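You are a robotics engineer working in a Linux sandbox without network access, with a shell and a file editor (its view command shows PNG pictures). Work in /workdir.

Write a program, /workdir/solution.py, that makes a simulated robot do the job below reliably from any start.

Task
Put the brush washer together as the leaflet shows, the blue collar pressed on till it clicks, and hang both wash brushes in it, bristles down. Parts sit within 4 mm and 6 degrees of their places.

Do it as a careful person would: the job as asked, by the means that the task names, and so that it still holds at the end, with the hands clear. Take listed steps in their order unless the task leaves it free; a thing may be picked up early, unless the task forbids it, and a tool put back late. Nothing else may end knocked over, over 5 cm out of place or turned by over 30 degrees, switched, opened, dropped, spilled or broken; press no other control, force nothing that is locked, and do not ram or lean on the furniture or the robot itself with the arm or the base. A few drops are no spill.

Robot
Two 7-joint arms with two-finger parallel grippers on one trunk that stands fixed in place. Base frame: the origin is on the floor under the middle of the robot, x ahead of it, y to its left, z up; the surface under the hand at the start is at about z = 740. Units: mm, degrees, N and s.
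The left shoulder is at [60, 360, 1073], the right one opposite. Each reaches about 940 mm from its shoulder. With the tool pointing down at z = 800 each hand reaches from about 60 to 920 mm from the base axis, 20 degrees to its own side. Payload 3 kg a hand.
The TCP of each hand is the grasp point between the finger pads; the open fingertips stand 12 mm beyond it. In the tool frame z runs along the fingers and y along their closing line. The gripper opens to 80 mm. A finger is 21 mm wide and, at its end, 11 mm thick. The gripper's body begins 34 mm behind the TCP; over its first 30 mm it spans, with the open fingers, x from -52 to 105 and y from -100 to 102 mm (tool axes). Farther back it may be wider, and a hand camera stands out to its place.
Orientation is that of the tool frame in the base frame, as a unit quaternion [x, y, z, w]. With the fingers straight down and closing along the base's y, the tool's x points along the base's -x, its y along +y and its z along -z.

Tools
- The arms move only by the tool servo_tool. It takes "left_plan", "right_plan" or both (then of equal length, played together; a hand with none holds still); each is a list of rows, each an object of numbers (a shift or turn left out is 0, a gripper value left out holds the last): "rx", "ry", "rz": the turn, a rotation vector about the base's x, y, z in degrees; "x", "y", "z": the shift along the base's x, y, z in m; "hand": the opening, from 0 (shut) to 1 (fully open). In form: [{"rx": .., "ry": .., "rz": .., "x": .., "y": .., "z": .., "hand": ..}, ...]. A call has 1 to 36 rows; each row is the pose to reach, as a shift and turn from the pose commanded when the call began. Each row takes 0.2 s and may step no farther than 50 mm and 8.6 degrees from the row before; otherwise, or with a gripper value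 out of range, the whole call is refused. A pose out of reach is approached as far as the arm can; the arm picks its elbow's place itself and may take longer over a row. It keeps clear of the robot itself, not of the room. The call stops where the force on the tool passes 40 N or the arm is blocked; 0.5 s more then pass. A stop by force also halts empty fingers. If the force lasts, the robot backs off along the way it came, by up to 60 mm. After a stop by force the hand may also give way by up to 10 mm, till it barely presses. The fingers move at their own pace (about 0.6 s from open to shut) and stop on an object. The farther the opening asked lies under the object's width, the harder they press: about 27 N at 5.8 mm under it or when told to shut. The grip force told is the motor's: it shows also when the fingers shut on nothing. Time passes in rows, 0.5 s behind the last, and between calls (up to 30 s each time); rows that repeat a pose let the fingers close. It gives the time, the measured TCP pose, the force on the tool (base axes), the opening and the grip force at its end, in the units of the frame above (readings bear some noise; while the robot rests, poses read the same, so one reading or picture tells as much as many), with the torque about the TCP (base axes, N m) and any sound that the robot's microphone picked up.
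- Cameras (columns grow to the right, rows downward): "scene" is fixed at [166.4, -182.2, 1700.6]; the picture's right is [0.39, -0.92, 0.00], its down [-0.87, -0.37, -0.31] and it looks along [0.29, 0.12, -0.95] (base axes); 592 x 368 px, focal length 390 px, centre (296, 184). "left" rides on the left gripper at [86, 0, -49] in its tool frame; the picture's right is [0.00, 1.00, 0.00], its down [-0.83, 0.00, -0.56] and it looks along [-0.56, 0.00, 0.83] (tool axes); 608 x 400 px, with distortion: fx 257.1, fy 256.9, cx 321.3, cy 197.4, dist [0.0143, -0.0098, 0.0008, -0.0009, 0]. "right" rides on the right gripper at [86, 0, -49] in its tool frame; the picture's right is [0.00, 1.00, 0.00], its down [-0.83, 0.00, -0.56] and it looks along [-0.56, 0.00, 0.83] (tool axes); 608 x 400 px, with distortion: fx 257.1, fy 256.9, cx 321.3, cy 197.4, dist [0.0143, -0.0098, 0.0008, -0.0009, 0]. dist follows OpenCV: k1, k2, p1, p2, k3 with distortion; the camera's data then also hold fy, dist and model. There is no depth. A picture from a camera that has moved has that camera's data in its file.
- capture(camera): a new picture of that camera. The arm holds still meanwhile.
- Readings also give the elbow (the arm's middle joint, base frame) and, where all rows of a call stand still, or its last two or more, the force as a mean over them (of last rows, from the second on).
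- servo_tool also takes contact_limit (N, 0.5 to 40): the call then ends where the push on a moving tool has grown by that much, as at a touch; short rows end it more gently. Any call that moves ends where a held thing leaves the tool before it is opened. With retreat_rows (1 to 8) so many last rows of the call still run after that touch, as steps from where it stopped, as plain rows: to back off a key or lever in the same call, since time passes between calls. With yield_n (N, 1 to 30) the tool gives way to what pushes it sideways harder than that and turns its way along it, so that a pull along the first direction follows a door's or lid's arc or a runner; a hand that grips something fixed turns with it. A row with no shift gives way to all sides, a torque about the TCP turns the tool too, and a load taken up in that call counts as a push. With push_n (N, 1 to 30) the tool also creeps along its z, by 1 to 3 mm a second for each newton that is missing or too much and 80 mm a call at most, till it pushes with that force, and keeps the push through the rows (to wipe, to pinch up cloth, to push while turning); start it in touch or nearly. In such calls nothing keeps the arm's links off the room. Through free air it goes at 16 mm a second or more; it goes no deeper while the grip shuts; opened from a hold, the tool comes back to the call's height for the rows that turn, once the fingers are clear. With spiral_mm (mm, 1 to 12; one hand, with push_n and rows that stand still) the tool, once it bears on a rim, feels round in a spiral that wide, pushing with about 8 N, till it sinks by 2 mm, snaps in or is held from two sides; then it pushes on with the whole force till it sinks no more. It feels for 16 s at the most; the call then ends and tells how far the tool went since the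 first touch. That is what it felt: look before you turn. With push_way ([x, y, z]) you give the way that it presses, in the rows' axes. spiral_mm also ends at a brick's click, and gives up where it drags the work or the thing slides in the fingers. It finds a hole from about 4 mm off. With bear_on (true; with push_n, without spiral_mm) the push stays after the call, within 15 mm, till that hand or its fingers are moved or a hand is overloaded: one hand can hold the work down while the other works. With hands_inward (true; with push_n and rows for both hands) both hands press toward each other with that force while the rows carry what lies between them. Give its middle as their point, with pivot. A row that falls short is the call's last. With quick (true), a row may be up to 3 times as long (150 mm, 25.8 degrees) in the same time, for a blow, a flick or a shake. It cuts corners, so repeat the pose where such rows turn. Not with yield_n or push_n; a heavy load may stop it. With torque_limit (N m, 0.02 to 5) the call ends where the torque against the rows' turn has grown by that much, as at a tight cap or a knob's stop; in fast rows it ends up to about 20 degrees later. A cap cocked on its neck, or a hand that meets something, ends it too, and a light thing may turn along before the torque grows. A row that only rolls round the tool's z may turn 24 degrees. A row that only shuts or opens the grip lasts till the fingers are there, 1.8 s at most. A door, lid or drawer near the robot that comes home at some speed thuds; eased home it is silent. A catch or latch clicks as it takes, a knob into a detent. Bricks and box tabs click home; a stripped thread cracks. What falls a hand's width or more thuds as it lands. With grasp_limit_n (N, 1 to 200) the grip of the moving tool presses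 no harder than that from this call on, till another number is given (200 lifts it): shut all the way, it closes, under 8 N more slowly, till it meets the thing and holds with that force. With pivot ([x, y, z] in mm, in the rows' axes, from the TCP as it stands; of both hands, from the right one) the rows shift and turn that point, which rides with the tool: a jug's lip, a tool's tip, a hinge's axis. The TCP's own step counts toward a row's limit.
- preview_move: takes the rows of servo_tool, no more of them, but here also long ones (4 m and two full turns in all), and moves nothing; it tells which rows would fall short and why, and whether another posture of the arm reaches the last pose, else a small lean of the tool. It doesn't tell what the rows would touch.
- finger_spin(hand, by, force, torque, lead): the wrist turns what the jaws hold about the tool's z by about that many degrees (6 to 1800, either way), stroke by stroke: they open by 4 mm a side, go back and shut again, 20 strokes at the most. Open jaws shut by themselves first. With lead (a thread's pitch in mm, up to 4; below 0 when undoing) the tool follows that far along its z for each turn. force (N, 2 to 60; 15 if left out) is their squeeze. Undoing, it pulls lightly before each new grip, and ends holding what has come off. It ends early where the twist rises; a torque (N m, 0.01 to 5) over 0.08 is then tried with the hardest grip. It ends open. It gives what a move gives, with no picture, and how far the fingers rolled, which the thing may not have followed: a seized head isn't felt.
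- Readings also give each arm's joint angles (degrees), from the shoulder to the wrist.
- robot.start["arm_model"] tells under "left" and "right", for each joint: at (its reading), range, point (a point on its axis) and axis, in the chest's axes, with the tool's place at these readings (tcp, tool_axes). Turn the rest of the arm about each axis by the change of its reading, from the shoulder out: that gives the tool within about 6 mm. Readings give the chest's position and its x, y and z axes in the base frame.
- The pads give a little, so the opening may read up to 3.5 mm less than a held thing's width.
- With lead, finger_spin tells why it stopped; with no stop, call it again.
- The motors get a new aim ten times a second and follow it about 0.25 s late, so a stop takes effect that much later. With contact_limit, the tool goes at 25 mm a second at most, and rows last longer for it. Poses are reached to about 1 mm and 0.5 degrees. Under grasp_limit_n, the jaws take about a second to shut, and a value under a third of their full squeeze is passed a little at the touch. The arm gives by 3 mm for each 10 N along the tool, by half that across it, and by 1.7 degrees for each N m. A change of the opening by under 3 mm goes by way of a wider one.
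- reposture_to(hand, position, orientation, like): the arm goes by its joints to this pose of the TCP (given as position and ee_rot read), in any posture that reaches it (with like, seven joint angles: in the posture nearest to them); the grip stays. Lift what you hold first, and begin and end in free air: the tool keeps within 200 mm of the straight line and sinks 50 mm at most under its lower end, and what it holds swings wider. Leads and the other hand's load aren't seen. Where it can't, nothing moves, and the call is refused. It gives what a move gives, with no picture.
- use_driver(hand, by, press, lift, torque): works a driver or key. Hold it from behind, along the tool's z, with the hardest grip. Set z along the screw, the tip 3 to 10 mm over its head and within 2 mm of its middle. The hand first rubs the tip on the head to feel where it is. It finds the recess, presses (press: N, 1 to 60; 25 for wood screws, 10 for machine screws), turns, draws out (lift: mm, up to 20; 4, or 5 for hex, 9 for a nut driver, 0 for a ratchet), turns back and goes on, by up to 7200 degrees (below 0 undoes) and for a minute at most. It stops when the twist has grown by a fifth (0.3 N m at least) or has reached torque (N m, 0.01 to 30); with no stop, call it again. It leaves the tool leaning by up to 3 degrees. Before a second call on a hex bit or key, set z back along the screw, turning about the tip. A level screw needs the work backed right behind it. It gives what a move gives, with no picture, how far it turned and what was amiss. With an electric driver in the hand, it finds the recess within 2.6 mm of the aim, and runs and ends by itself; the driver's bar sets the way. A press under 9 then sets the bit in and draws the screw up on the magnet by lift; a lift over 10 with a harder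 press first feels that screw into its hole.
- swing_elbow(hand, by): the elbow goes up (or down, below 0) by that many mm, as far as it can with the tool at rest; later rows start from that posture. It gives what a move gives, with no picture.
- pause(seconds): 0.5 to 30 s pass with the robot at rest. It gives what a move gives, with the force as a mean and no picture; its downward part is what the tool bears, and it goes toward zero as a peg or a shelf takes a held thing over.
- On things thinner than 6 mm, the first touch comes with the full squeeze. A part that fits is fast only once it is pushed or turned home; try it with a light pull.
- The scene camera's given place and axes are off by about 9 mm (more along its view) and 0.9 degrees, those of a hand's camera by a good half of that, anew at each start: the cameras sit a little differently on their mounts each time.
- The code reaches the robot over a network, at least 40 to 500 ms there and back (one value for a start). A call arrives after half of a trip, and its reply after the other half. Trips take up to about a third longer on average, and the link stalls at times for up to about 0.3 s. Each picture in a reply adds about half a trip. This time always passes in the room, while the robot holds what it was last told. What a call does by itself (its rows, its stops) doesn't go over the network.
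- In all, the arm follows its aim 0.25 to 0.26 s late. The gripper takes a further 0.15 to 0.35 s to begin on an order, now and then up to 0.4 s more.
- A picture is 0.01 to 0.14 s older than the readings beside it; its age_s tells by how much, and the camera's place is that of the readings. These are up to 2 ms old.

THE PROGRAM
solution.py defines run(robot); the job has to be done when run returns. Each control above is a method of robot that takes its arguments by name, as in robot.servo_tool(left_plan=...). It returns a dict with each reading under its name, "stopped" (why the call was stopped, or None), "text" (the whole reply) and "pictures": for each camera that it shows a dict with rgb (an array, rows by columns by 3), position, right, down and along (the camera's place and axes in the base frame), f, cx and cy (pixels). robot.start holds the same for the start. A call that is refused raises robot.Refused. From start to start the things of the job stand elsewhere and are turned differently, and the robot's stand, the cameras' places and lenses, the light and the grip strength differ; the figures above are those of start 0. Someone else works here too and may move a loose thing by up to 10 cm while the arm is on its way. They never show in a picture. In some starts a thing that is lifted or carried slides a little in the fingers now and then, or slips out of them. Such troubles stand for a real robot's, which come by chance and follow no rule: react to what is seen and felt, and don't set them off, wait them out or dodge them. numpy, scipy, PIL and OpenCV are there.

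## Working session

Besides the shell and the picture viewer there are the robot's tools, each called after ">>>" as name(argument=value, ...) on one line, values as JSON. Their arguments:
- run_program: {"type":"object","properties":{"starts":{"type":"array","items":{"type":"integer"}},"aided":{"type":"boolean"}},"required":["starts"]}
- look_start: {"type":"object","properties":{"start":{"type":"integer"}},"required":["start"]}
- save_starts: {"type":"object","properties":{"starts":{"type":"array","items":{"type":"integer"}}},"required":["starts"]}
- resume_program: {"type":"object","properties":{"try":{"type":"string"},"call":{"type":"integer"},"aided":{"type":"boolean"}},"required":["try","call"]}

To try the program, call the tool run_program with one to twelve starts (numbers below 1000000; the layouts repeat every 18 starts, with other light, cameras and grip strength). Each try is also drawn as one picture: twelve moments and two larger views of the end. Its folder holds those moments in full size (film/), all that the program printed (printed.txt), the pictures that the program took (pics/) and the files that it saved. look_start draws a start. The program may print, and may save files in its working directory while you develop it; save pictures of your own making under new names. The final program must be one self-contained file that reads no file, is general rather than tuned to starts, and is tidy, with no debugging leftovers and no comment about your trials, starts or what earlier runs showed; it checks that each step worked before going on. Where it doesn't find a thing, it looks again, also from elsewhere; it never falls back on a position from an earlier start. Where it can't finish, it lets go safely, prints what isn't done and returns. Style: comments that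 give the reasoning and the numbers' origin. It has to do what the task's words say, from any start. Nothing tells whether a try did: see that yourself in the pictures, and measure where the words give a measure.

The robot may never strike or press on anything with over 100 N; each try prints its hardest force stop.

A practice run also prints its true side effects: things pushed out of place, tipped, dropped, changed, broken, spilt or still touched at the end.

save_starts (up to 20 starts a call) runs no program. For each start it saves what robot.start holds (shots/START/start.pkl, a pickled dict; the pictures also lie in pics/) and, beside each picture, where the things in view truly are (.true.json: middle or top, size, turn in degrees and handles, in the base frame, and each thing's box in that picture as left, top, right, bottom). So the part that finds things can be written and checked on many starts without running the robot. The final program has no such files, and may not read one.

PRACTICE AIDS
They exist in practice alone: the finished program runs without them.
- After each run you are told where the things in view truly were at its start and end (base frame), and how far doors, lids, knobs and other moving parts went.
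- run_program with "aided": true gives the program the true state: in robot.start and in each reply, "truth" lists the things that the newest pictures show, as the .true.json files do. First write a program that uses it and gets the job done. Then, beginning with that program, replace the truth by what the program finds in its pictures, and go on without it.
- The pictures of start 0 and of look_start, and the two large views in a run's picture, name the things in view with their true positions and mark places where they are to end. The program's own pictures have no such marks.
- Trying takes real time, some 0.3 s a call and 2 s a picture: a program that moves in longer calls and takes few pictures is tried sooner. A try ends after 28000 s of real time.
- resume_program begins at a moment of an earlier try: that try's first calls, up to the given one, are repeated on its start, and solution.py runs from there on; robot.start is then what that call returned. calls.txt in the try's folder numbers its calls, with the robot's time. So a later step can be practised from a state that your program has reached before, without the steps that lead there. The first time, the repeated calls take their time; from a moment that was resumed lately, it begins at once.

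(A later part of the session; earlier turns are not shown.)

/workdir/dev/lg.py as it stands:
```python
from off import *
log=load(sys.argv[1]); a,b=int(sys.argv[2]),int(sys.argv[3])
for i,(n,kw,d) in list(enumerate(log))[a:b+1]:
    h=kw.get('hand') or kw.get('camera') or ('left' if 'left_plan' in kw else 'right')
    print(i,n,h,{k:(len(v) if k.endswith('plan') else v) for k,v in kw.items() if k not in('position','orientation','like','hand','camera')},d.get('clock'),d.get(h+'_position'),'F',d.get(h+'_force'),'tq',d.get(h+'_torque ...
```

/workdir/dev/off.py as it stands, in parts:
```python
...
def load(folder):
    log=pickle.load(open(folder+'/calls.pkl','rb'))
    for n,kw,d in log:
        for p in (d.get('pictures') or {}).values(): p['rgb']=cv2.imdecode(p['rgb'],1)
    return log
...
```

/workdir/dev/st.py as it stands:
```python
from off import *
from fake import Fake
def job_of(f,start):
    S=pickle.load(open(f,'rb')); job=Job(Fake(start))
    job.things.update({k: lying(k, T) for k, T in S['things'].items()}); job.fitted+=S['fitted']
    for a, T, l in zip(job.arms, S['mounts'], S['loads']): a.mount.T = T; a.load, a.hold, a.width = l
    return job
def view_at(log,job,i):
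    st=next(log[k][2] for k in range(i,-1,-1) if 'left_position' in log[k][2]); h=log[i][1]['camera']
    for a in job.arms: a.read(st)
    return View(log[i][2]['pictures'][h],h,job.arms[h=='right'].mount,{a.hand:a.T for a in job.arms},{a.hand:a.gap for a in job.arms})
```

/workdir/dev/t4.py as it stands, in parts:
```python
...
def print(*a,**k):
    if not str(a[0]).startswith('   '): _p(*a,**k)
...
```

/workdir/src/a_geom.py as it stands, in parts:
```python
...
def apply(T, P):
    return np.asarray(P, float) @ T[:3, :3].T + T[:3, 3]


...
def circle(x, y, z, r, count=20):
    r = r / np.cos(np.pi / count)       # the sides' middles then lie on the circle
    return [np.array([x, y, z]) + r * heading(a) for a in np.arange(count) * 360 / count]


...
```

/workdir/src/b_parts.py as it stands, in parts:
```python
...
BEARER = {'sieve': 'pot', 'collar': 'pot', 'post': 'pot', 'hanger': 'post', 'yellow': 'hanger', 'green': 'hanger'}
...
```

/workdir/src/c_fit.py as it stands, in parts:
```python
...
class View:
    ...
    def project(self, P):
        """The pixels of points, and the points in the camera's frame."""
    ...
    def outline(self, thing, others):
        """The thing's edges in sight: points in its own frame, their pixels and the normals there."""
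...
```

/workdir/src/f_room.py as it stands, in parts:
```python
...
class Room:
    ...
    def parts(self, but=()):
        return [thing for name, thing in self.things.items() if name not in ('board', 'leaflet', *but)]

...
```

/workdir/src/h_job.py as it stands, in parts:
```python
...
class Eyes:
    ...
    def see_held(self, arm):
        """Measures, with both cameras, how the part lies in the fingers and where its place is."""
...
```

```bash
cd /workdir/dev; export OMP_NUM_THREADS=1; python lg.py /workdir/runs/017_start35 82 92 | cut -c1-110;  python lg.py /workdir/runs/017_start19 87 98 | cut -c1-110; cat > hv.py <<'EOF'
# hv.py run layout state call_own call_other -> overlay of held part and pot
from st import *
def held(run,n,st,calls,zoom=3,box=70):
    log=load('/workdir/runs/'+run); job=job_of(f'/workdir/runs/{run}/state_{st}.pkl',n)
    V=[view_at(log,job,i) for i in calls]; arm=next(a for a in job.arms if a.load)
    it=iter(V); arm.look=arm.other.look=lambda: next(it)
    try: job.see_held(arm)
    except Setback as e: print(e)
    part=job.things[arm.load]; ims=[]
    for v in V:
      for dots in (0,1):
        im=cv2.resize(v.rgb[:,:,::-1],None,fx=zoom,fy=zoom,interpolation=cv2.INTER_CUBIC)
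        for t in job.room.parts() if dots else ():
            if t.name in (arm.load,'pot',BEARER[arm.load]):
                for u in v.outline(t,job.room.parts())[1]: cv2.circle(im,tuple(int(round(a)) for a in (u+0.5)*zoom-0.5),1,(0,255,0) if t is part else (0,0,255),-1)
        c=(v.project(apply(part.T,[(0,0,12)]))[0][0]*zoom).astype(int); b=int(box*zoom); im=cv2.copyMakeBorder(im,b,b,b,b,0)
        c=np.clip(c,0,v.size*zoom); ims.append(im[c[1]:c[1]+2*b,c[0]+b//4:c[0]+b*7//4][::-1,::-1])
    return np.hstack(ims)
if __name__=='__main__':
    a=sys.argv[1:]; cv2.imwrite('v.png',np.vstack([held(a[i],int(a[i+1]),int(a[i+2]),(int(a[i+3]),int(a[i+4]))) for i in range(0,len(a),5)]))
EOF
```

```text
82 capture right {} None None F None tq None gap None  
83 servo_tool left {'left_plan': 6, 'contact_limit': 6} 236.0 [508.8, 8.3, 889.4] F [-0.5, -0.7, -0.3] tq [0.0
84 capture left {} None None F None tq None gap None  
85 capture right {} None None F None tq None gap None  
86 servo_tool left {'left_plan': 3, 'contact_limit': 6} 238.6 [508.7, 8.4, 887.8] F [0.9, 0.4, 0.6] tq [0.02, 
87 capture left {} None None F None tq None gap None  
88 capture right {} None None F None tq None gap None  
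89 servo_tool left {'left_plan': 3, 'contact_limit': 6} 241.4 [508.8, 8.4, 887.8] F [-0.8, 0.6, 0.6] tq [-0.03
90 capture left {} None None F None tq None gap None  
91 capture right {} None None F None tq None gap None  
92 servo_tool left {'left_plan': 3, 'contact_limit': 6} 244.2 [509.0, 8.4, 887.9] F [-0.1, 1.3, -0.5] tq [-0.0
87 capture left {} None None F None tq None gap None  
88 servo_tool right {'right_plan': 6, 'contact_limit': 6} 240.0 [650.1, 174.9, 930.4] F [-0.5, -0.7, -1.4] tq 
89 capture right {} None None F None tq None gap None  
90 capture left {} None None F None tq None gap None  
91 servo_tool right {'right_plan': 3, 'contact_limit': 6} 242.9 [649.9, 173.9, 923.7] F [-1.1, -0.6, -0.5] tq 
92 capture right {} None None F None tq None gap None  
93 capture left {} None None F None tq None gap None  
94 servo_tool right {'right_plan': 3, 'contact_limit': 6} 245.5 [649.0, 175.3, 922.6] F [0.0, -0.1, -0.3] tq [
95 capture right {} None None F None tq None gap None  
96 capture left {} None None F None tq None gap None  
97 servo_tool right {'right_plan': 3, 'contact_limit': 6} 248.3 [649.0, 175.3, 922.4] F [0.0, -0.7, -0.1] tq [
98 servo_tool right {'right_plan': 6, 'contact_limit': 5} 249.6 [649.1, 174.2, 919.5] F [-0.7, 0.4, 1.1] tq [0
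```

```bash
cd /workdir; wc -l src/*; ls dev runs; cat dev/build.sh; cat dev/hv.py
```

```text
  210 src/a_geom.py
   64 src/b_parts.py
  206 src/c_fit.py
  233 src/d_find.py
  124 src/e_chain.py
  271 src/f_room.py
  183 src/g_plan.py
  522 src/h_job.py
 1813 total
dev:
D_pot.json
a.log
b.log
brief.sh
build.sh
crop.py
e1.py
e2.py
e3.py
e4.py
e5.py
e6.py
ed.py
fake.py
hands.py
hv.py
l.log
lg.py
lib0.py
logwrap.py
m.py
meas.py
meas_b.py
meas_f.py
meas_l.py
meas_pot.py
mont.py
mont0.png
mont1.png
nz.py
off.py
pic.py
rel.py
s.pkl
s2.pkl
st.py
t1.py
t10.py
t11.py
t12.py
t2.py
t3.py
t4.py
t5.py
t6.py
t7.py
t8.py
t9.py
v.png
v2.png
views.pkl
x_arm.py
x_phys.py
x_stop.py
x_survey.py

runs:
002_start1
003_start0
004_start0
005_start0
006_start2
007_start0
008_start0
008_start1
008_start2
008_start3
008_start4
008_start5
009_start8
010_start8
011_start8
012_start8
013_start8
014_start8
015_start0
015_start3
016_start20
016_start22
016_start25
017_start19
017_start23
017_start31
017_start32
017_start34
017_start35
#!/bin/bash
# build.sh            -> development build (records calls)
# build.sh final      -> clean build
# build.sh x file.py  -> experiment: library + file
cd /workdir
if [ "$1" = final ]; then cat src/*.py | grep -v '# DEV$' > solution.py
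elif [ "$1" = x ]; then cat src/*.py "$2" dev/logwrap.py > solution.py
elif [ "$1" = resume ]; then cat src/*.py dev/logwrap.py $3 > solution.py; python -c "print('_STATE = _pk.loads(%r)' % open('$2','rb').read())" >> solution.py
else cat src/*.py dev/logwrap.py > solution.py; fi
python -m py_compile solution.py && wc -l solution.py
# hv.py run layout state call_own call_other -> overlay of held part and pot
from st import *
def held(run,n,st,calls,zoom=3,box=70):
    log=load('/workdir/runs/'+run); job=job_of(f'/workdir/runs/{run}/state_{st}.pkl',n)
    V=[view_at(log,job,i) for i in calls]; arm=next(a for a in job.arms if a.load)
    it=iter(V); arm.look=arm.other.look=lambda: next(it)
    try: job.see_held(arm)
    except Setback as e: print(e)
    part=job.things[arm.load]; ims=[]
    for v in V:
      for dots in (0,1):
        im=cv2.resize(v.rgb[:,:,::-1],None,fx=zoom,fy=zoom,interpolation=cv2.INTER_CUBIC)
        for t in job.room.parts() if dots else ():
            if t.name in (arm.load,'pot',BEARER[arm.load]):
                for u in v.outline(t,job.room.parts())[1]: cv2.circle(im,tuple(int(round(a)) for a in (u+0.5)*zoom-0.5),1,(0,255,0) if t is part else (0,0,255),-1)
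        c=(v.project(apply(part.T,[(0,0,12)]))[0][0]*zoom).astype(int); b=int(box*zoom); im=cv2.copyMakeBorder(im,b,b,b,b,0)
        c=np.clip(c,0,v.size*zoom); ims.append(im[c[1]:c[1]+2*b,c[0]+b//4:c[0]+b*7//4][::-1,::-1])
    return np.hstack(ims)
if __name__=='__main__':
    a=sys.argv[1:]; cv2.imwrite('v.png',np.vstack([held(a[i],int(a[i+1]),int(a[i+2]),(int(a[i+3]),int(a[i+4]))) for i in range(0,len(a),5)]))
```

```bash
cd /workdir; cat src/a_geom* src/b_parts* src/c_fit*
```

```text
import functools
import itertools
import math
import re
from collections import Counter, namedtuple

import cv2
import numpy as np
from scipy.linalg import block_diag
from scipy.spatial.distance import cdist
from scipy.spatial.transform import Rotation

# ------------------------------------------------------------------ geometry
# Lengths are in mm, angles in degrees. A pose is a 4 x 4 matrix.

X, Y, Z = np.eye(3)


def unit(v):
    v = np.asarray(v, float)
    return v / (np.linalg.norm(v, axis=-1, keepdims=True) + 1e-12)


def pose(R=None, p=(0, 0, 0)):
    T = np.eye(4)
    T[:3, :3] = np.eye(3) if R is None else R
    T[:3, 3] = p
    return T


def shift(*p):
    return pose(None, np.ravel(p))


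def turn(axis, degrees):
    return pose(Rotation.from_rotvec(unit(axis) * degrees, degrees=True).as_matrix())


def inv(T):
    return pose(T[:3, :3].T, -T[:3, :3].T @ T[:3, 3])


def apply(T, P):
    return np.asarray(P, float) @ T[:3, :3].T + T[:3, 3]


def frame(z, x, p=(0, 0, 0)):
    """The pose with this z axis and its x axis as near to x as can be."""
    z = unit(z)
    y = unit(np.cross(z, x))
    return pose(np.column_stack([np.cross(y, z), y, z]), p)


def rotvec(R):
    return Rotation.from_matrix(R[:3, :3]).as_rotvec(degrees=True)


def angle(a, b):
    return float(np.degrees(np.arccos(np.clip(unit(a) @ unit(b), -1, 1))))


def heading(degrees):
    return np.array([np.cos(np.radians(degrees)), np.sin(np.radians(degrees)), 0])


def bearing(v):
    return float(np.degrees(np.arctan2(v[1], v[0])))


def norm(v):
    return float(np.linalg.norm(v))


# ---------------------------------------------------------------- the solids
# A solid tells where a camera should see its edges (points, tangents and which
# of them face the eye) and where rays first meet it.

class Box:
    """A block from corner lo to corner hi, its edges rounded by `radius`."""

    def __init__(self, lo, hi, radius=0.0, step=4.0, creases=True, foot=True):
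        self.lo, self.hi = np.array(lo, float), np.array(hi, float)
        self.radius, self.creases = radius, creases
        mid, half = (self.lo + self.hi) / 2, (self.hi - self.lo) / 2
        rows = []
        for a in range(3):
            t, b, c = np.eye(3)[[a, (a + 1) % 3, (a + 2) % 3]]
            for s in spaced(2 * half[a], step):
                for n1 in (b, -b):
                    for n2 in (c, -c):
                        if foot or (n1 + n2)[2] >= 0:
                            rows.append([mid + t * half * (2 * s - 1) + (n1 + n2) * (half - radius), t, n1, n2])
        self.core, self.tangent, self.n1, self.n2 = np.array(rows).transpose(1, 0, 2)

    def edges(self, eye):
        sight = eye - self.core
        a, b = (sight * self.n1).sum(1), (sight * self.n2).sum(1)
        outline = (a > 0) != (b > 0)
        # On a rounded edge the outline lies where the surface is square to the sight line.
        out = np.where(outline[:, None], np.abs(b)[:, None] * self.n1 + np.abs(a)[:, None] * self.n2,
                       self.n1 + self.n2)
        return self.core + self.radius * unit(out), self.tangent, outline | (self.creases & (a > 0))

    def first_hit(self, eye, rays):
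        with np.errstate(divide='ignore', invalid='ignore'):
            a, b = (self.lo + 0.6 * self.radius - eye) / rays, (self.hi - 0.6 * self.radius - eye) / rays
        near, far = np.minimum(a, b).max(1), np.maximum(a, b).min(1)
        return np.where((near < far) & (near > 0), near, np.inf)

    def distance(self, P):
        d = np.maximum(self.lo - P, P - self.hi)
        return np.linalg.norm(np.maximum(d, 0), axis=1) + np.minimum(d.max(1), 0)


class Lathe:
    """A turned body round the z axis through `at`. The profile's (r, z) corners run
    counter-clockwise; those listed in `rings` show as lines even inside the outline."""

    def __init__(self, profile, rings=(), at=(0, 0, 0), step=4.0):
        self.profile, self.at = np.array(profile, float), np.array(at, float)
        d = np.roll(self.profile, -1, 0) - self.profile
        normal = unit(np.column_stack([d[:, 1], -d[:, 0]]))
        sides, circles = [], []
        for i, (r, z) in enumerate(self.profile):
            if normal[i, 0] > 1e-6:
                sides += [[r + s * d[i, 0], z + s * d[i, 1], *normal[i], sign]
                          for s in spaced(norm(d[i]), step) for sign in (1, -1)]
            if r > 0:
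                circles += [[r, z, *normal[i - 1], *normal[i], 2 * np.pi * s, i in rings]
                            for s in spaced(2 * np.pi * r, min(step, r / 3))]
        self.sides, self.circles = np.reshape(sides, (-1, 5)).T, np.array(circles, float).T

    def edges(self, eye):
        eye = eye - self.at
        far, toward = np.hypot(eye[0], eye[1]) + 1e-9, np.arctan2(eye[1], eye[0])
        r, z, nr, nz, sign = self.sides
        cosine = (r - nz * (eye[2] - z) / nr) / far
        a = toward + sign * np.arccos(np.clip(cosine, -1, 1))
        P = np.column_stack([r * np.cos(a), r * np.sin(a), z])
        T = np.column_stack([-nz * np.cos(a), -nz * np.sin(a), nr])
        r, z, nr1, nz1, nr2, nz2, a, ring = self.circles
        radial, up = far * np.cos(a - toward) - r, eye[2] - z
        front1, front2 = nr1 * radial + nz1 * up > 0, nr2 * radial + nz2 * up > 0
        return (np.vstack([P, np.column_stack([r * np.cos(a), r * np.sin(a), z])]) + self.at,
                np.vstack([T, np.column_stack([-np.sin(a), np.cos(a), 0 * a])]),
                np.r_[np.abs(cosine) < 0.97, (front1 != front2) | (front1 & (ring > 0))])

    def first_hit(self, eye, rays):
        eye = eye - self.at
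        best = np.full(len(rays), np.inf)
        flat2, mixed, eye2 = (rays[:, :2] ** 2).sum(1), rays[:, :2] @ eye[:2], eye[:2] @ eye[:2]
        with np.errstate(divide='ignore', invalid='ignore'):
            for (r0, z0), (r1, z1) in zip(self.profile, np.roll(self.profile, -1, 0)):
                if abs(z1 - z0) < 1e-6:
                    t = (z0 - eye[2]) / rays[:, 2]
                    r2 = flat2 * t * t + 2 * mixed * t + eye2
                    best = np.where((t > 0) & (t < best) & ((r2 - r0 * r0) * (r2 - r1 * r1) < 0), t, best)
                elif r0 + r1 > 0:
                    slope = (r1 - r0) / (z1 - z0)
                    k0, k1 = r0 + slope * (eye[2] - z0), slope * rays[:, 2]
                    a, b, c = flat2 - k1 * k1, mixed - k0 * k1, eye2 - k0 * k0
                    root = np.sqrt(b * b - a * c)
                    for t in ((-b - root) / a, (-b + root) / a):
                        z = eye[2] + t * rays[:, 2]
                        best = np.where((t > 0) & (t < best) & ((z - z0) * (z - z1) < 0), t, best)
        return best

    def distance(self, P):
        P = P - self.at
        Q = np.column_stack([np.hypot(P[:, 0], P[:, 1]), P[:, 2]])[:, None] - self.profile
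        d = np.roll(self.profile, -1, 0) - self.profile
        along = np.clip((Q * d).sum(2) / (d * d).sum(1), 0, 1)
        gap = np.linalg.norm(Q - along[..., None] * d, axis=2).min(1)
        share = Q[..., 1] / (d[:, 1] + 1e-12)
        inside = ((share >= 0) & (share < 1) & (share * d[:, 0] > Q[..., 0])).sum(1) % 2
        return np.where(inside, -gap, gap)


class Line:
    """A closed line on a surface, such as the mouth of a hole; it hides nothing."""

    def __init__(self, corners, normal=Z, step=4.0):
        corners = np.array(corners, float)
        rows = [[a + s * (b - a), unit(b - a)] for a, b in zip(corners, np.roll(corners, -1, 0))
                for s in spaced(norm(b - a), step)]
        (self.points, self.tangent), self.normal = np.array(rows).transpose(1, 0, 2), normal

    def edges(self, eye):
        return self.points, self.tangent, unit(eye - self.points) @ self.normal > 0.2

    def first_hit(self, eye, rays):
        return np.full(len(rays), np.inf)

    def distance(self, P):
        return np.full(len(P), np.inf)


def spaced(length, step):
    """Where to sample an edge, as fractions of it; corners are left out as they blur."""
    count = max(1, int(length / step))
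    return (np.arange(count) + 1) / (count + 1)


def circle(x, y, z, r, count=20):
    r = r / np.cos(np.pi / count)       # the sides' middles then lie on the circle
    return [np.array([x, y, z]) + r * heading(a) for a in np.arange(count) * 360 / count]


def square(x, y, z, side):
    return [(x + a * side / 2, y + b * side / 2, z) for a, b in ((1, 1), (-1, 1), (-1, -1), (1, -1))]


# ----------------------------------------------------------------- the parts
# All sizes were measured by fitting these shapes to close pictures from several sides.

ORDER = ('sieve', 'collar', 'post', 'hanger', 'yellow', 'green')       # the leaflet's steps 2 to 6
BEARER = {'sieve': 'pot', 'collar': 'pot', 'post': 'pot', 'hanger': 'post', 'yellow': 'hanger', 'green': 'hanger'}
PLAY = (0.7, 0.7, 0.5, 0.8, 0.8, 1.5)       # how far post and hanger may shift and turn in their joints

BOARD_THICK, BOARD_RIM = 10.7, np.array([(165, 240, 0), (-165, 240, 0), (-165, -240, 0), (165, -240, 0)])
PLATE_TOP, POT_FLOOR, POT_RIM = 7.5, 11.5, 76.3
COLLAR_SEAT = POT_RIM - 8
SOCKET_X, SOCKET_FLOOR, SOCKET_TOP = 61.0, 13.5, 47.5
POST_LENGTH = 131.0
BAR_THICK, CAP_TOP, CAP_DEPTH = 11.8, 25.6, 22.0
HOLE_X = {'yellow': -44.0, 'green': -78.0}      # the leaflet hangs the yellow brush next to the post
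SHOULDER = 99.3                                 # from a brush's tip to the step that it hangs by
HANGER_SEAT = SOCKET_FLOOR + POST_LENGTH - CAP_DEPTH
PLACE = {'sieve': (0, 0, POT_FLOOR), 'collar': (0, 0, COLLAR_SEAT), 'post': (SOCKET_X, 0, SOCKET_FLOOR),
         'hanger': (SOCKET_X, 0, HANGER_SEAT),
         **{name: (SOCKET_X + x, 0, HANGER_SEAT + BAR_THICK - SHOULDER) for name, x in HOLE_X.items()}}
THINNEST = 2.0                                  # fingers nearer than this hold nothing

BRUSH = [Lathe([(0, 0), (2.4, 7), (3.5, 14), (3.7, 27.3), (4.3, 59.4), (4.3, SHOULDER), (7, SHOULDER), (7, 131.5),
                (4.55, 135.5), (4.25, 160), (2.7, 186.7), (0, 188.7)], rings=(3, 4, 6), step=2.5)]

# Each part's z axis points up as it will sit in the washer.
SHAPES = {
    # Origin under the pot's middle, x toward the socket. The plate's lower edges drown in its shadow.
    'pot': [Box((-55, -55, 0), (78, 55, PLATE_TOP), 1.3, creases=False, foot=False),
            Lathe([(0, PLATE_TOP), (44, PLATE_TOP), (44, POT_RIM - 0.6), (43.4, POT_RIM), (41.4, POT_RIM),
                   (40.8, POT_RIM - 0.6), (40.8, POT_FLOOR), (0, POT_FLOOR)], rings=(5,)),
            Box((SOCKET_X - 9.3, -9.3, PLATE_TOP), (SOCKET_X + 9.3, 9.3, SOCKET_TOP), step=2.5, foot=False),
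            Line(square(SOCKET_X, 0, SOCKET_TOP, 10.55), step=2)],
    # Origin between its feet, which hide under the disc.
    'sieve': [Lathe([(0, 11), (38.5, 11), (38.5, 12.6), (2.5, 12.6), (2.5, 65), (5.3, 65), (6.3, 66), (6.3, 83),
                     (4.3, 85), (0, 85)], rings=(2,), step=2.5)],
    'collar': [Lathe([(44.5, 0), (47.8, 0), (47.8, 10.6), (46.8, 11.6), (29.5, 11.6), (29.5, 25.2), (26.3, 25.2),
                      (26.3, 8), (44.5, 8)], rings=(5, 6), step=3)],
    'post': [Box((-5, -5, 0), (5, 5, POST_LENGTH), 0.3, step=2.5)],
    # Origin in the mouth of the square hole under the cap, the arm along -x.
    'hanger': [Box((-90, -12, 0), (9.3, 12, BAR_THICK), step=3),
               Box((-9.2, -9.2, BAR_THICK), (9.2, 9.2, CAP_TOP), step=2.5, foot=False)]
    + [Line(circle(x, 0, BAR_THICK, 5.05)) for x in HOLE_X.values()],
    'yellow': BRUSH,
    'green': BRUSH,
    # Origin in the middle of its top, x across it and away from the robot.
    'board': [Line(BOARD_RIM, step=10)],
    # Origin under the middle of its lower edge, x away from the robot; the sheet leans back by 30 degrees.
    'leaflet': [Line([(0, -210, 5), (0, 210, 5), (150.5, 210, 265), (150.5, -210, 265)], (-0.87, 0, 0.5), step=10)],
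}


def skin(solids):
    """Points all over a shape, about 8 mm apart."""
    points = np.vstack([solid.edges(900 * side)[0] for solid in solids for side in (X, Y)])
    return points[np.unique(np.round(points / 8), axis=0, return_index=True)[1]]


SKIN = {name: skin(solids) for name, solids in SHAPES.items()}
SKIN['sieve'] = np.vstack([SKIN['sieve'], circle(0, 0, 0, 30, 12)])        # its feet
BOUNDS = {name: Box(points.min(0) - 5, points.max(0) + 5, step=1000) for name, points in SKIN.items()}
MIDDLE = {'pot': (0, 0, 38), 'sieve': (0, 0, 12), 'collar': (0, 0, 12), 'post': (0, 0, POST_LENGTH / 2),
          'hanger': (-40, 0, 6), 'yellow': (0, 0, 110), 'green': (0, 0, 110), 'board': (0, 0, 0), 'leaflet': (0, 0, 0)}


# ------------------------------------------------- fitting shapes to pictures

def nudged(T, step):
    """T shifted by step[:3] and turned by step[3:] about its own axes."""
    R = Rotation.from_matrix(T[:3, :3]) * Rotation.from_rotvec(step[3:], degrees=True)      # sheds rounding errors
    return pose(R.as_matrix(), apply(T, step[:3]))


def offset(A, B):
    """The step that nudges A onto B."""
    D = inv(A) @ B
    return np.r_[D[:3, 3], rotvec(D)]


class Unknown:
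    """A pose to be fitted, with what is known of it beforehand: a guess and its spread."""

    def __init__(self, T, spread, axes=None):
        self.T = T
        self.expect(spread, axes)

    def expect(self, spread, axes=None):
        """Takes the present pose as the guess. The spread is along and round its own axes, or those given."""
        A = np.eye(4) if axes is None else inv(axes) @ self.T
        R, p = A[:3, :3], A[:3, 3]
        carry = np.block([[R, np.radians(np.cross(p, R.T).T)], [0 * R, R]]) / np.array(spread, float)[:, None]
        self.guess, self.weight = self.T, carry.T @ carry


class Thing(Unknown):
    """A part, the board or the leaflet, posed in the base frame."""

    def __init__(self, name, T, spread=(20, 20, 20, 15, 15, 15), axes=None):
        self.name, self.solids = name, SHAPES[name]
        super().__init__(T, spread, axes)

    def expect(self, spread, axes=None):
        super().expect(spread, axes)
        if self.name == 'post':     # its faces mirror their surroundings, so pictures mislead about its roll
            self.weight[5, 5] += 1 / 0.2 ** 2

    @property
    def middle(self):
        return apply(self.T, MIDDLE[self.name])

    def edges(self, eye):
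        """Points and tangents, in its own frame, of the edges that face the eye."""
        eye = apply(inv(self.T), eye)
        local, tangent, facing = (np.concatenate(a) for a in zip(*(solid.edges(eye) for solid in self.solids)))
        return local[facing], tangent[facing]


def hidden(P, eye, things):
    """Which points lie behind one of the things."""
    far, rays = np.linalg.norm(P - eye, axis=1), unit(P - eye)
    behind = np.zeros(len(P), bool)
    for thing in things:
        back = inv(thing.T)
        source, own = apply(back, eye), rays @ back[:3, :3].T
        near = np.flatnonzero(BOUNDS[thing.name].first_hit(source, own) < far)
        for solid in thing.solids if len(near) else ():
            behind[near] |= solid.first_hit(source, own[near]) < far[near] - 2.5
    return behind


class View:
    """A hand camera's picture. Its true place is the stated one, corrected by the fitted error of the
    camera's mount and by this picture's own share of noise in the arm's readings."""

    def __init__(self, picture, hand, mount, tools, gaps):
        self.hand, self.mount, self.tools, self.gaps = hand, mount, tools, gaps
        self.stated = frame(picture['along'], picture['right'], picture['position'])
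        self.noise = Unknown(np.eye(4), (0.3, 0.3, 0.3, 0.06, 0.06, 0.06))
        self.f = np.array([picture['f'], picture.get('fy', picture['f'])], float)
        self.centre = np.array([picture['cx'], picture['cy']], float)
        self.lens = np.array(picture.get('dist', np.zeros(5)), float)
        self.rgb = np.asarray(picture['rgb'], np.uint8)
        self.smooth = cv2.GaussianBlur(self.rgb.astype(np.float32), (0, 0), 0.7)
        self.size = np.array(self.rgb.shape[1::-1])
        self.open = np.ones(self.rgb.shape[:2], np.uint8)
        self.mask_hands()

    @property
    def T(self):
        return self.stated @ self.mount.T @ self.noise.T

    def project(self, P):
        """The pixels of points, and the points in the camera's frame."""
        C = apply(inv(self.T), P)
        x, y = (C[:, :2] / np.maximum(C[:, 2:], 1e-3)).T
        k1, k2, p1, p2, k3 = self.lens
        r2 = np.minimum(x * x + y * y, 2.5)     # the lens formula folds back far outside the picture
        gain = 1 + r2 * (k1 + r2 * (k2 + r2 * k3))
        x, y = x * gain + 2 * p1 * x * y + p2 * (r2 + 2 * x * x), y * gain + p1 * (r2 + 2 * y * y) + 2 * p2 * x * y
        return np.column_stack([x, y]) * self.f + self.centre, C

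    def mask_hands(self):
        """Marks where the hands hide the scene."""
        for hand, tool in self.tools.items():
            balls = hand_balls(self.gaps[hand])
            if hand == self.hand:
                balls = balls[balls[:, 0] < 30]
            pixels, C = self.project(apply(tool, balls[:, :3]))
            for (u, v), point, radius in zip(pixels, C, balls[:, 3]):
                if point[2] > radius + 15 and max(abs(u), abs(v)) < 2000:
                    reach = (radius + 1.5) * self.f[0] * norm(point) / point[2] ** 2 + 1
                    cv2.circle(self.open, (round(u), round(v)), round(reach), 0, -1)

    def shows(self, pixels, C, margin=5):
        inside = (C[:, 2] > 25) & (pixels > margin).all(1) & (pixels < self.size - margin).all(1)
        u, v = np.clip(pixels, 0, self.size - 1).astype(int).T
        return inside & (self.open[v, u] > 0)

    def outline(self, thing, others):
        """The thing's edges in sight: points in its own frame, their pixels and the normals there."""
        T, eye = thing.T, self.T[:3, 3]
        local, tangent = thing.edges(eye)
        pixels, C = self.project(apply(T, local))
        keep = np.flatnonzero(self.shows(pixels, C))
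        keep = keep[~hidden(apply(T, local[keep]), eye, [thing] + [o for o in others if o.name != thing.name])]
        along = unit(self.project(apply(T, local[keep] + 0.1 * tangent[keep]))[0] - pixels[keep])
        return local[keep], pixels[keep], along[:, ::-1] * (-1, 1)

    def sample(self, pixels, image=None):
        pixels = pixels.astype(np.float32)
        return cv2.remap(self.smooth if image is None else image, pixels[..., 0], pixels[..., 1], cv2.INTER_CUBIC,
                         borderMode=cv2.BORDER_REPLICATE)

    def find_edges(self, pixels, normals, reach):
        """For each pixel the best edge within reach across it: how far off it lies, and how sure it is (0 to 1)."""
        s = np.arange(-np.ceil(reach) - 1, np.ceil(reach) + 1.1, 0.5)
        line = pixels[:, None] + s[:, None] * normals[:, None]
        aside = normals[:, None, ::-1] * (-1, 1)
        left, right = self.sample(line - aside), self.sample(line + aside)
        profile = (left + right + 2 * self.sample(line)) / 4
        slope = np.linalg.norm(profile[:, 2:] - profile[:, :-2], axis=2)
        crossing = np.linalg.norm(left - right, axis=2)[:, 2:-2] / 2       # an edge that runs another way
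        s, before, at, after = s[2:-2], slope[:, :-2], slope[:, 1:-1], slope[:, 2:]
        peak = (at >= before) & (at > after) & (crossing < 0.6 * at + 1)
        best = (peak * np.sqrt(at) * np.exp(-0.5 * (s / reach) ** 2)).argmax(1)
        before, at, after, peak = (a[np.arange(len(best)), best] for a in (before, at, after, peak))
        # Grain and the wood's figure give slopes of up to about 4 grey levels a pixel.
        return (s[best] + 0.25 * (before - after) / np.minimum(before - 2 * at + after, -1e-3) * peak,
                peak * np.clip((at - 3) / 10, 0, 1))


def fit(things, views, others=(), reaches=(6, 4, 3, 2, 1.5), cameras=1):
    """Moves the things' poses till their edges lie on the pictures' edges; `others` only hide things.
    The search narrows through `reaches`, in pixels. With `cameras` 1 each picture's noise is fitted too,
    with 2 also the cameras' mounts."""
    unknowns = list(things) + [view.noise for view in views] * (cameras > 0)
    unknowns += list(dict.fromkeys(view.mount for view in views)) * (cameras > 1)
    column = {unknown: slice(6 * i, 6 * i + 6) for i, unknown in enumerate(unknowns)}
    for reach in reaches:
        blocks, gaps, sure = [], [], []
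        for view in views:
            for thing in things:
                local, pixels, normals = view.outline(thing, list(things) + list(others))
                if len(local) == 0:
                    continue
                gap, strength = view.find_edges(pixels, normals, reach)
                T = inv(view.T) @ thing.T
                C = apply(T, local)
                # How each gap changes as its point moves in the camera's frame.
                pull = np.column_stack([normals, -(normals * C[:, :2]).sum(1) / C[:, 2]]) * view.f[0] / C[:, 2:]
                J = np.zeros((len(local), 6 * len(unknowns)))
                own = pull @ T[:3, :3]
                J[:, column[thing]] = np.hstack([own, np.radians(np.cross(local, own))])
                for camera in (view.noise, view.mount)[:cameras]:
                    J[:, column[camera]] = -np.hstack([pull, np.radians(np.cross(C, pull))])
                blocks.append(J), gaps.append(gap), sure.append(strength)
        if not blocks:
            return
        J, gaps, sure = np.vstack(blocks), np.concatenate(gaps), np.concatenate(sure)
        prior = block_diag(*(unknown.weight for unknown in unknowns))
        drift = np.concatenate([offset(unknown.guess, unknown.T) for unknown in unknowns])
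        step = np.zeros(len(drift))
        for width in reach * np.array([1, 0.6, 0.4, 0.3]):
            # Neighbouring points share their errors, so each counts as if good to 1 pixel only.
            weight = sure / (1 + ((gaps - J @ step) / width) ** 2) ** 2
            information = (J.T * weight) @ J + prior
            step = np.linalg.solve(information, (J.T * weight) @ gaps - prior @ drift)
        for unknown in unknowns:
            unknown.T = nudged(unknown.T, step[column[unknown]])
    covariance = np.linalg.inv(information)
    for unknown in unknowns:
        unknown.doubt = covariance[column[unknown], column[unknown]]


def agreement(thing, views, others=()):
    """The thing's edge points in sight, in its own frame, and how well the pictures bear out each (0 to 1)."""
    points, agree = [np.empty((0, 3))], [[]]
    for view in views:
        local, pixels, normals = view.outline(thing, others)
        if len(pixels):
            gap, strength = view.find_edges(pixels, normals, 2)
            points.append(local), agree.append(np.minimum(1, 2 * strength) * np.exp(-0.5 * (gap / 0.8) ** 2))
    return np.vstack(points), np.concatenate(agree)


def support(thing, views, others=()):
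    """The share of the thing's edges in sight that the pictures bear out; a mere handful counts for less."""
    agree = agreement(thing, views, others)[1]
    return float(agree.sum() / (len(agree) + 8))
```

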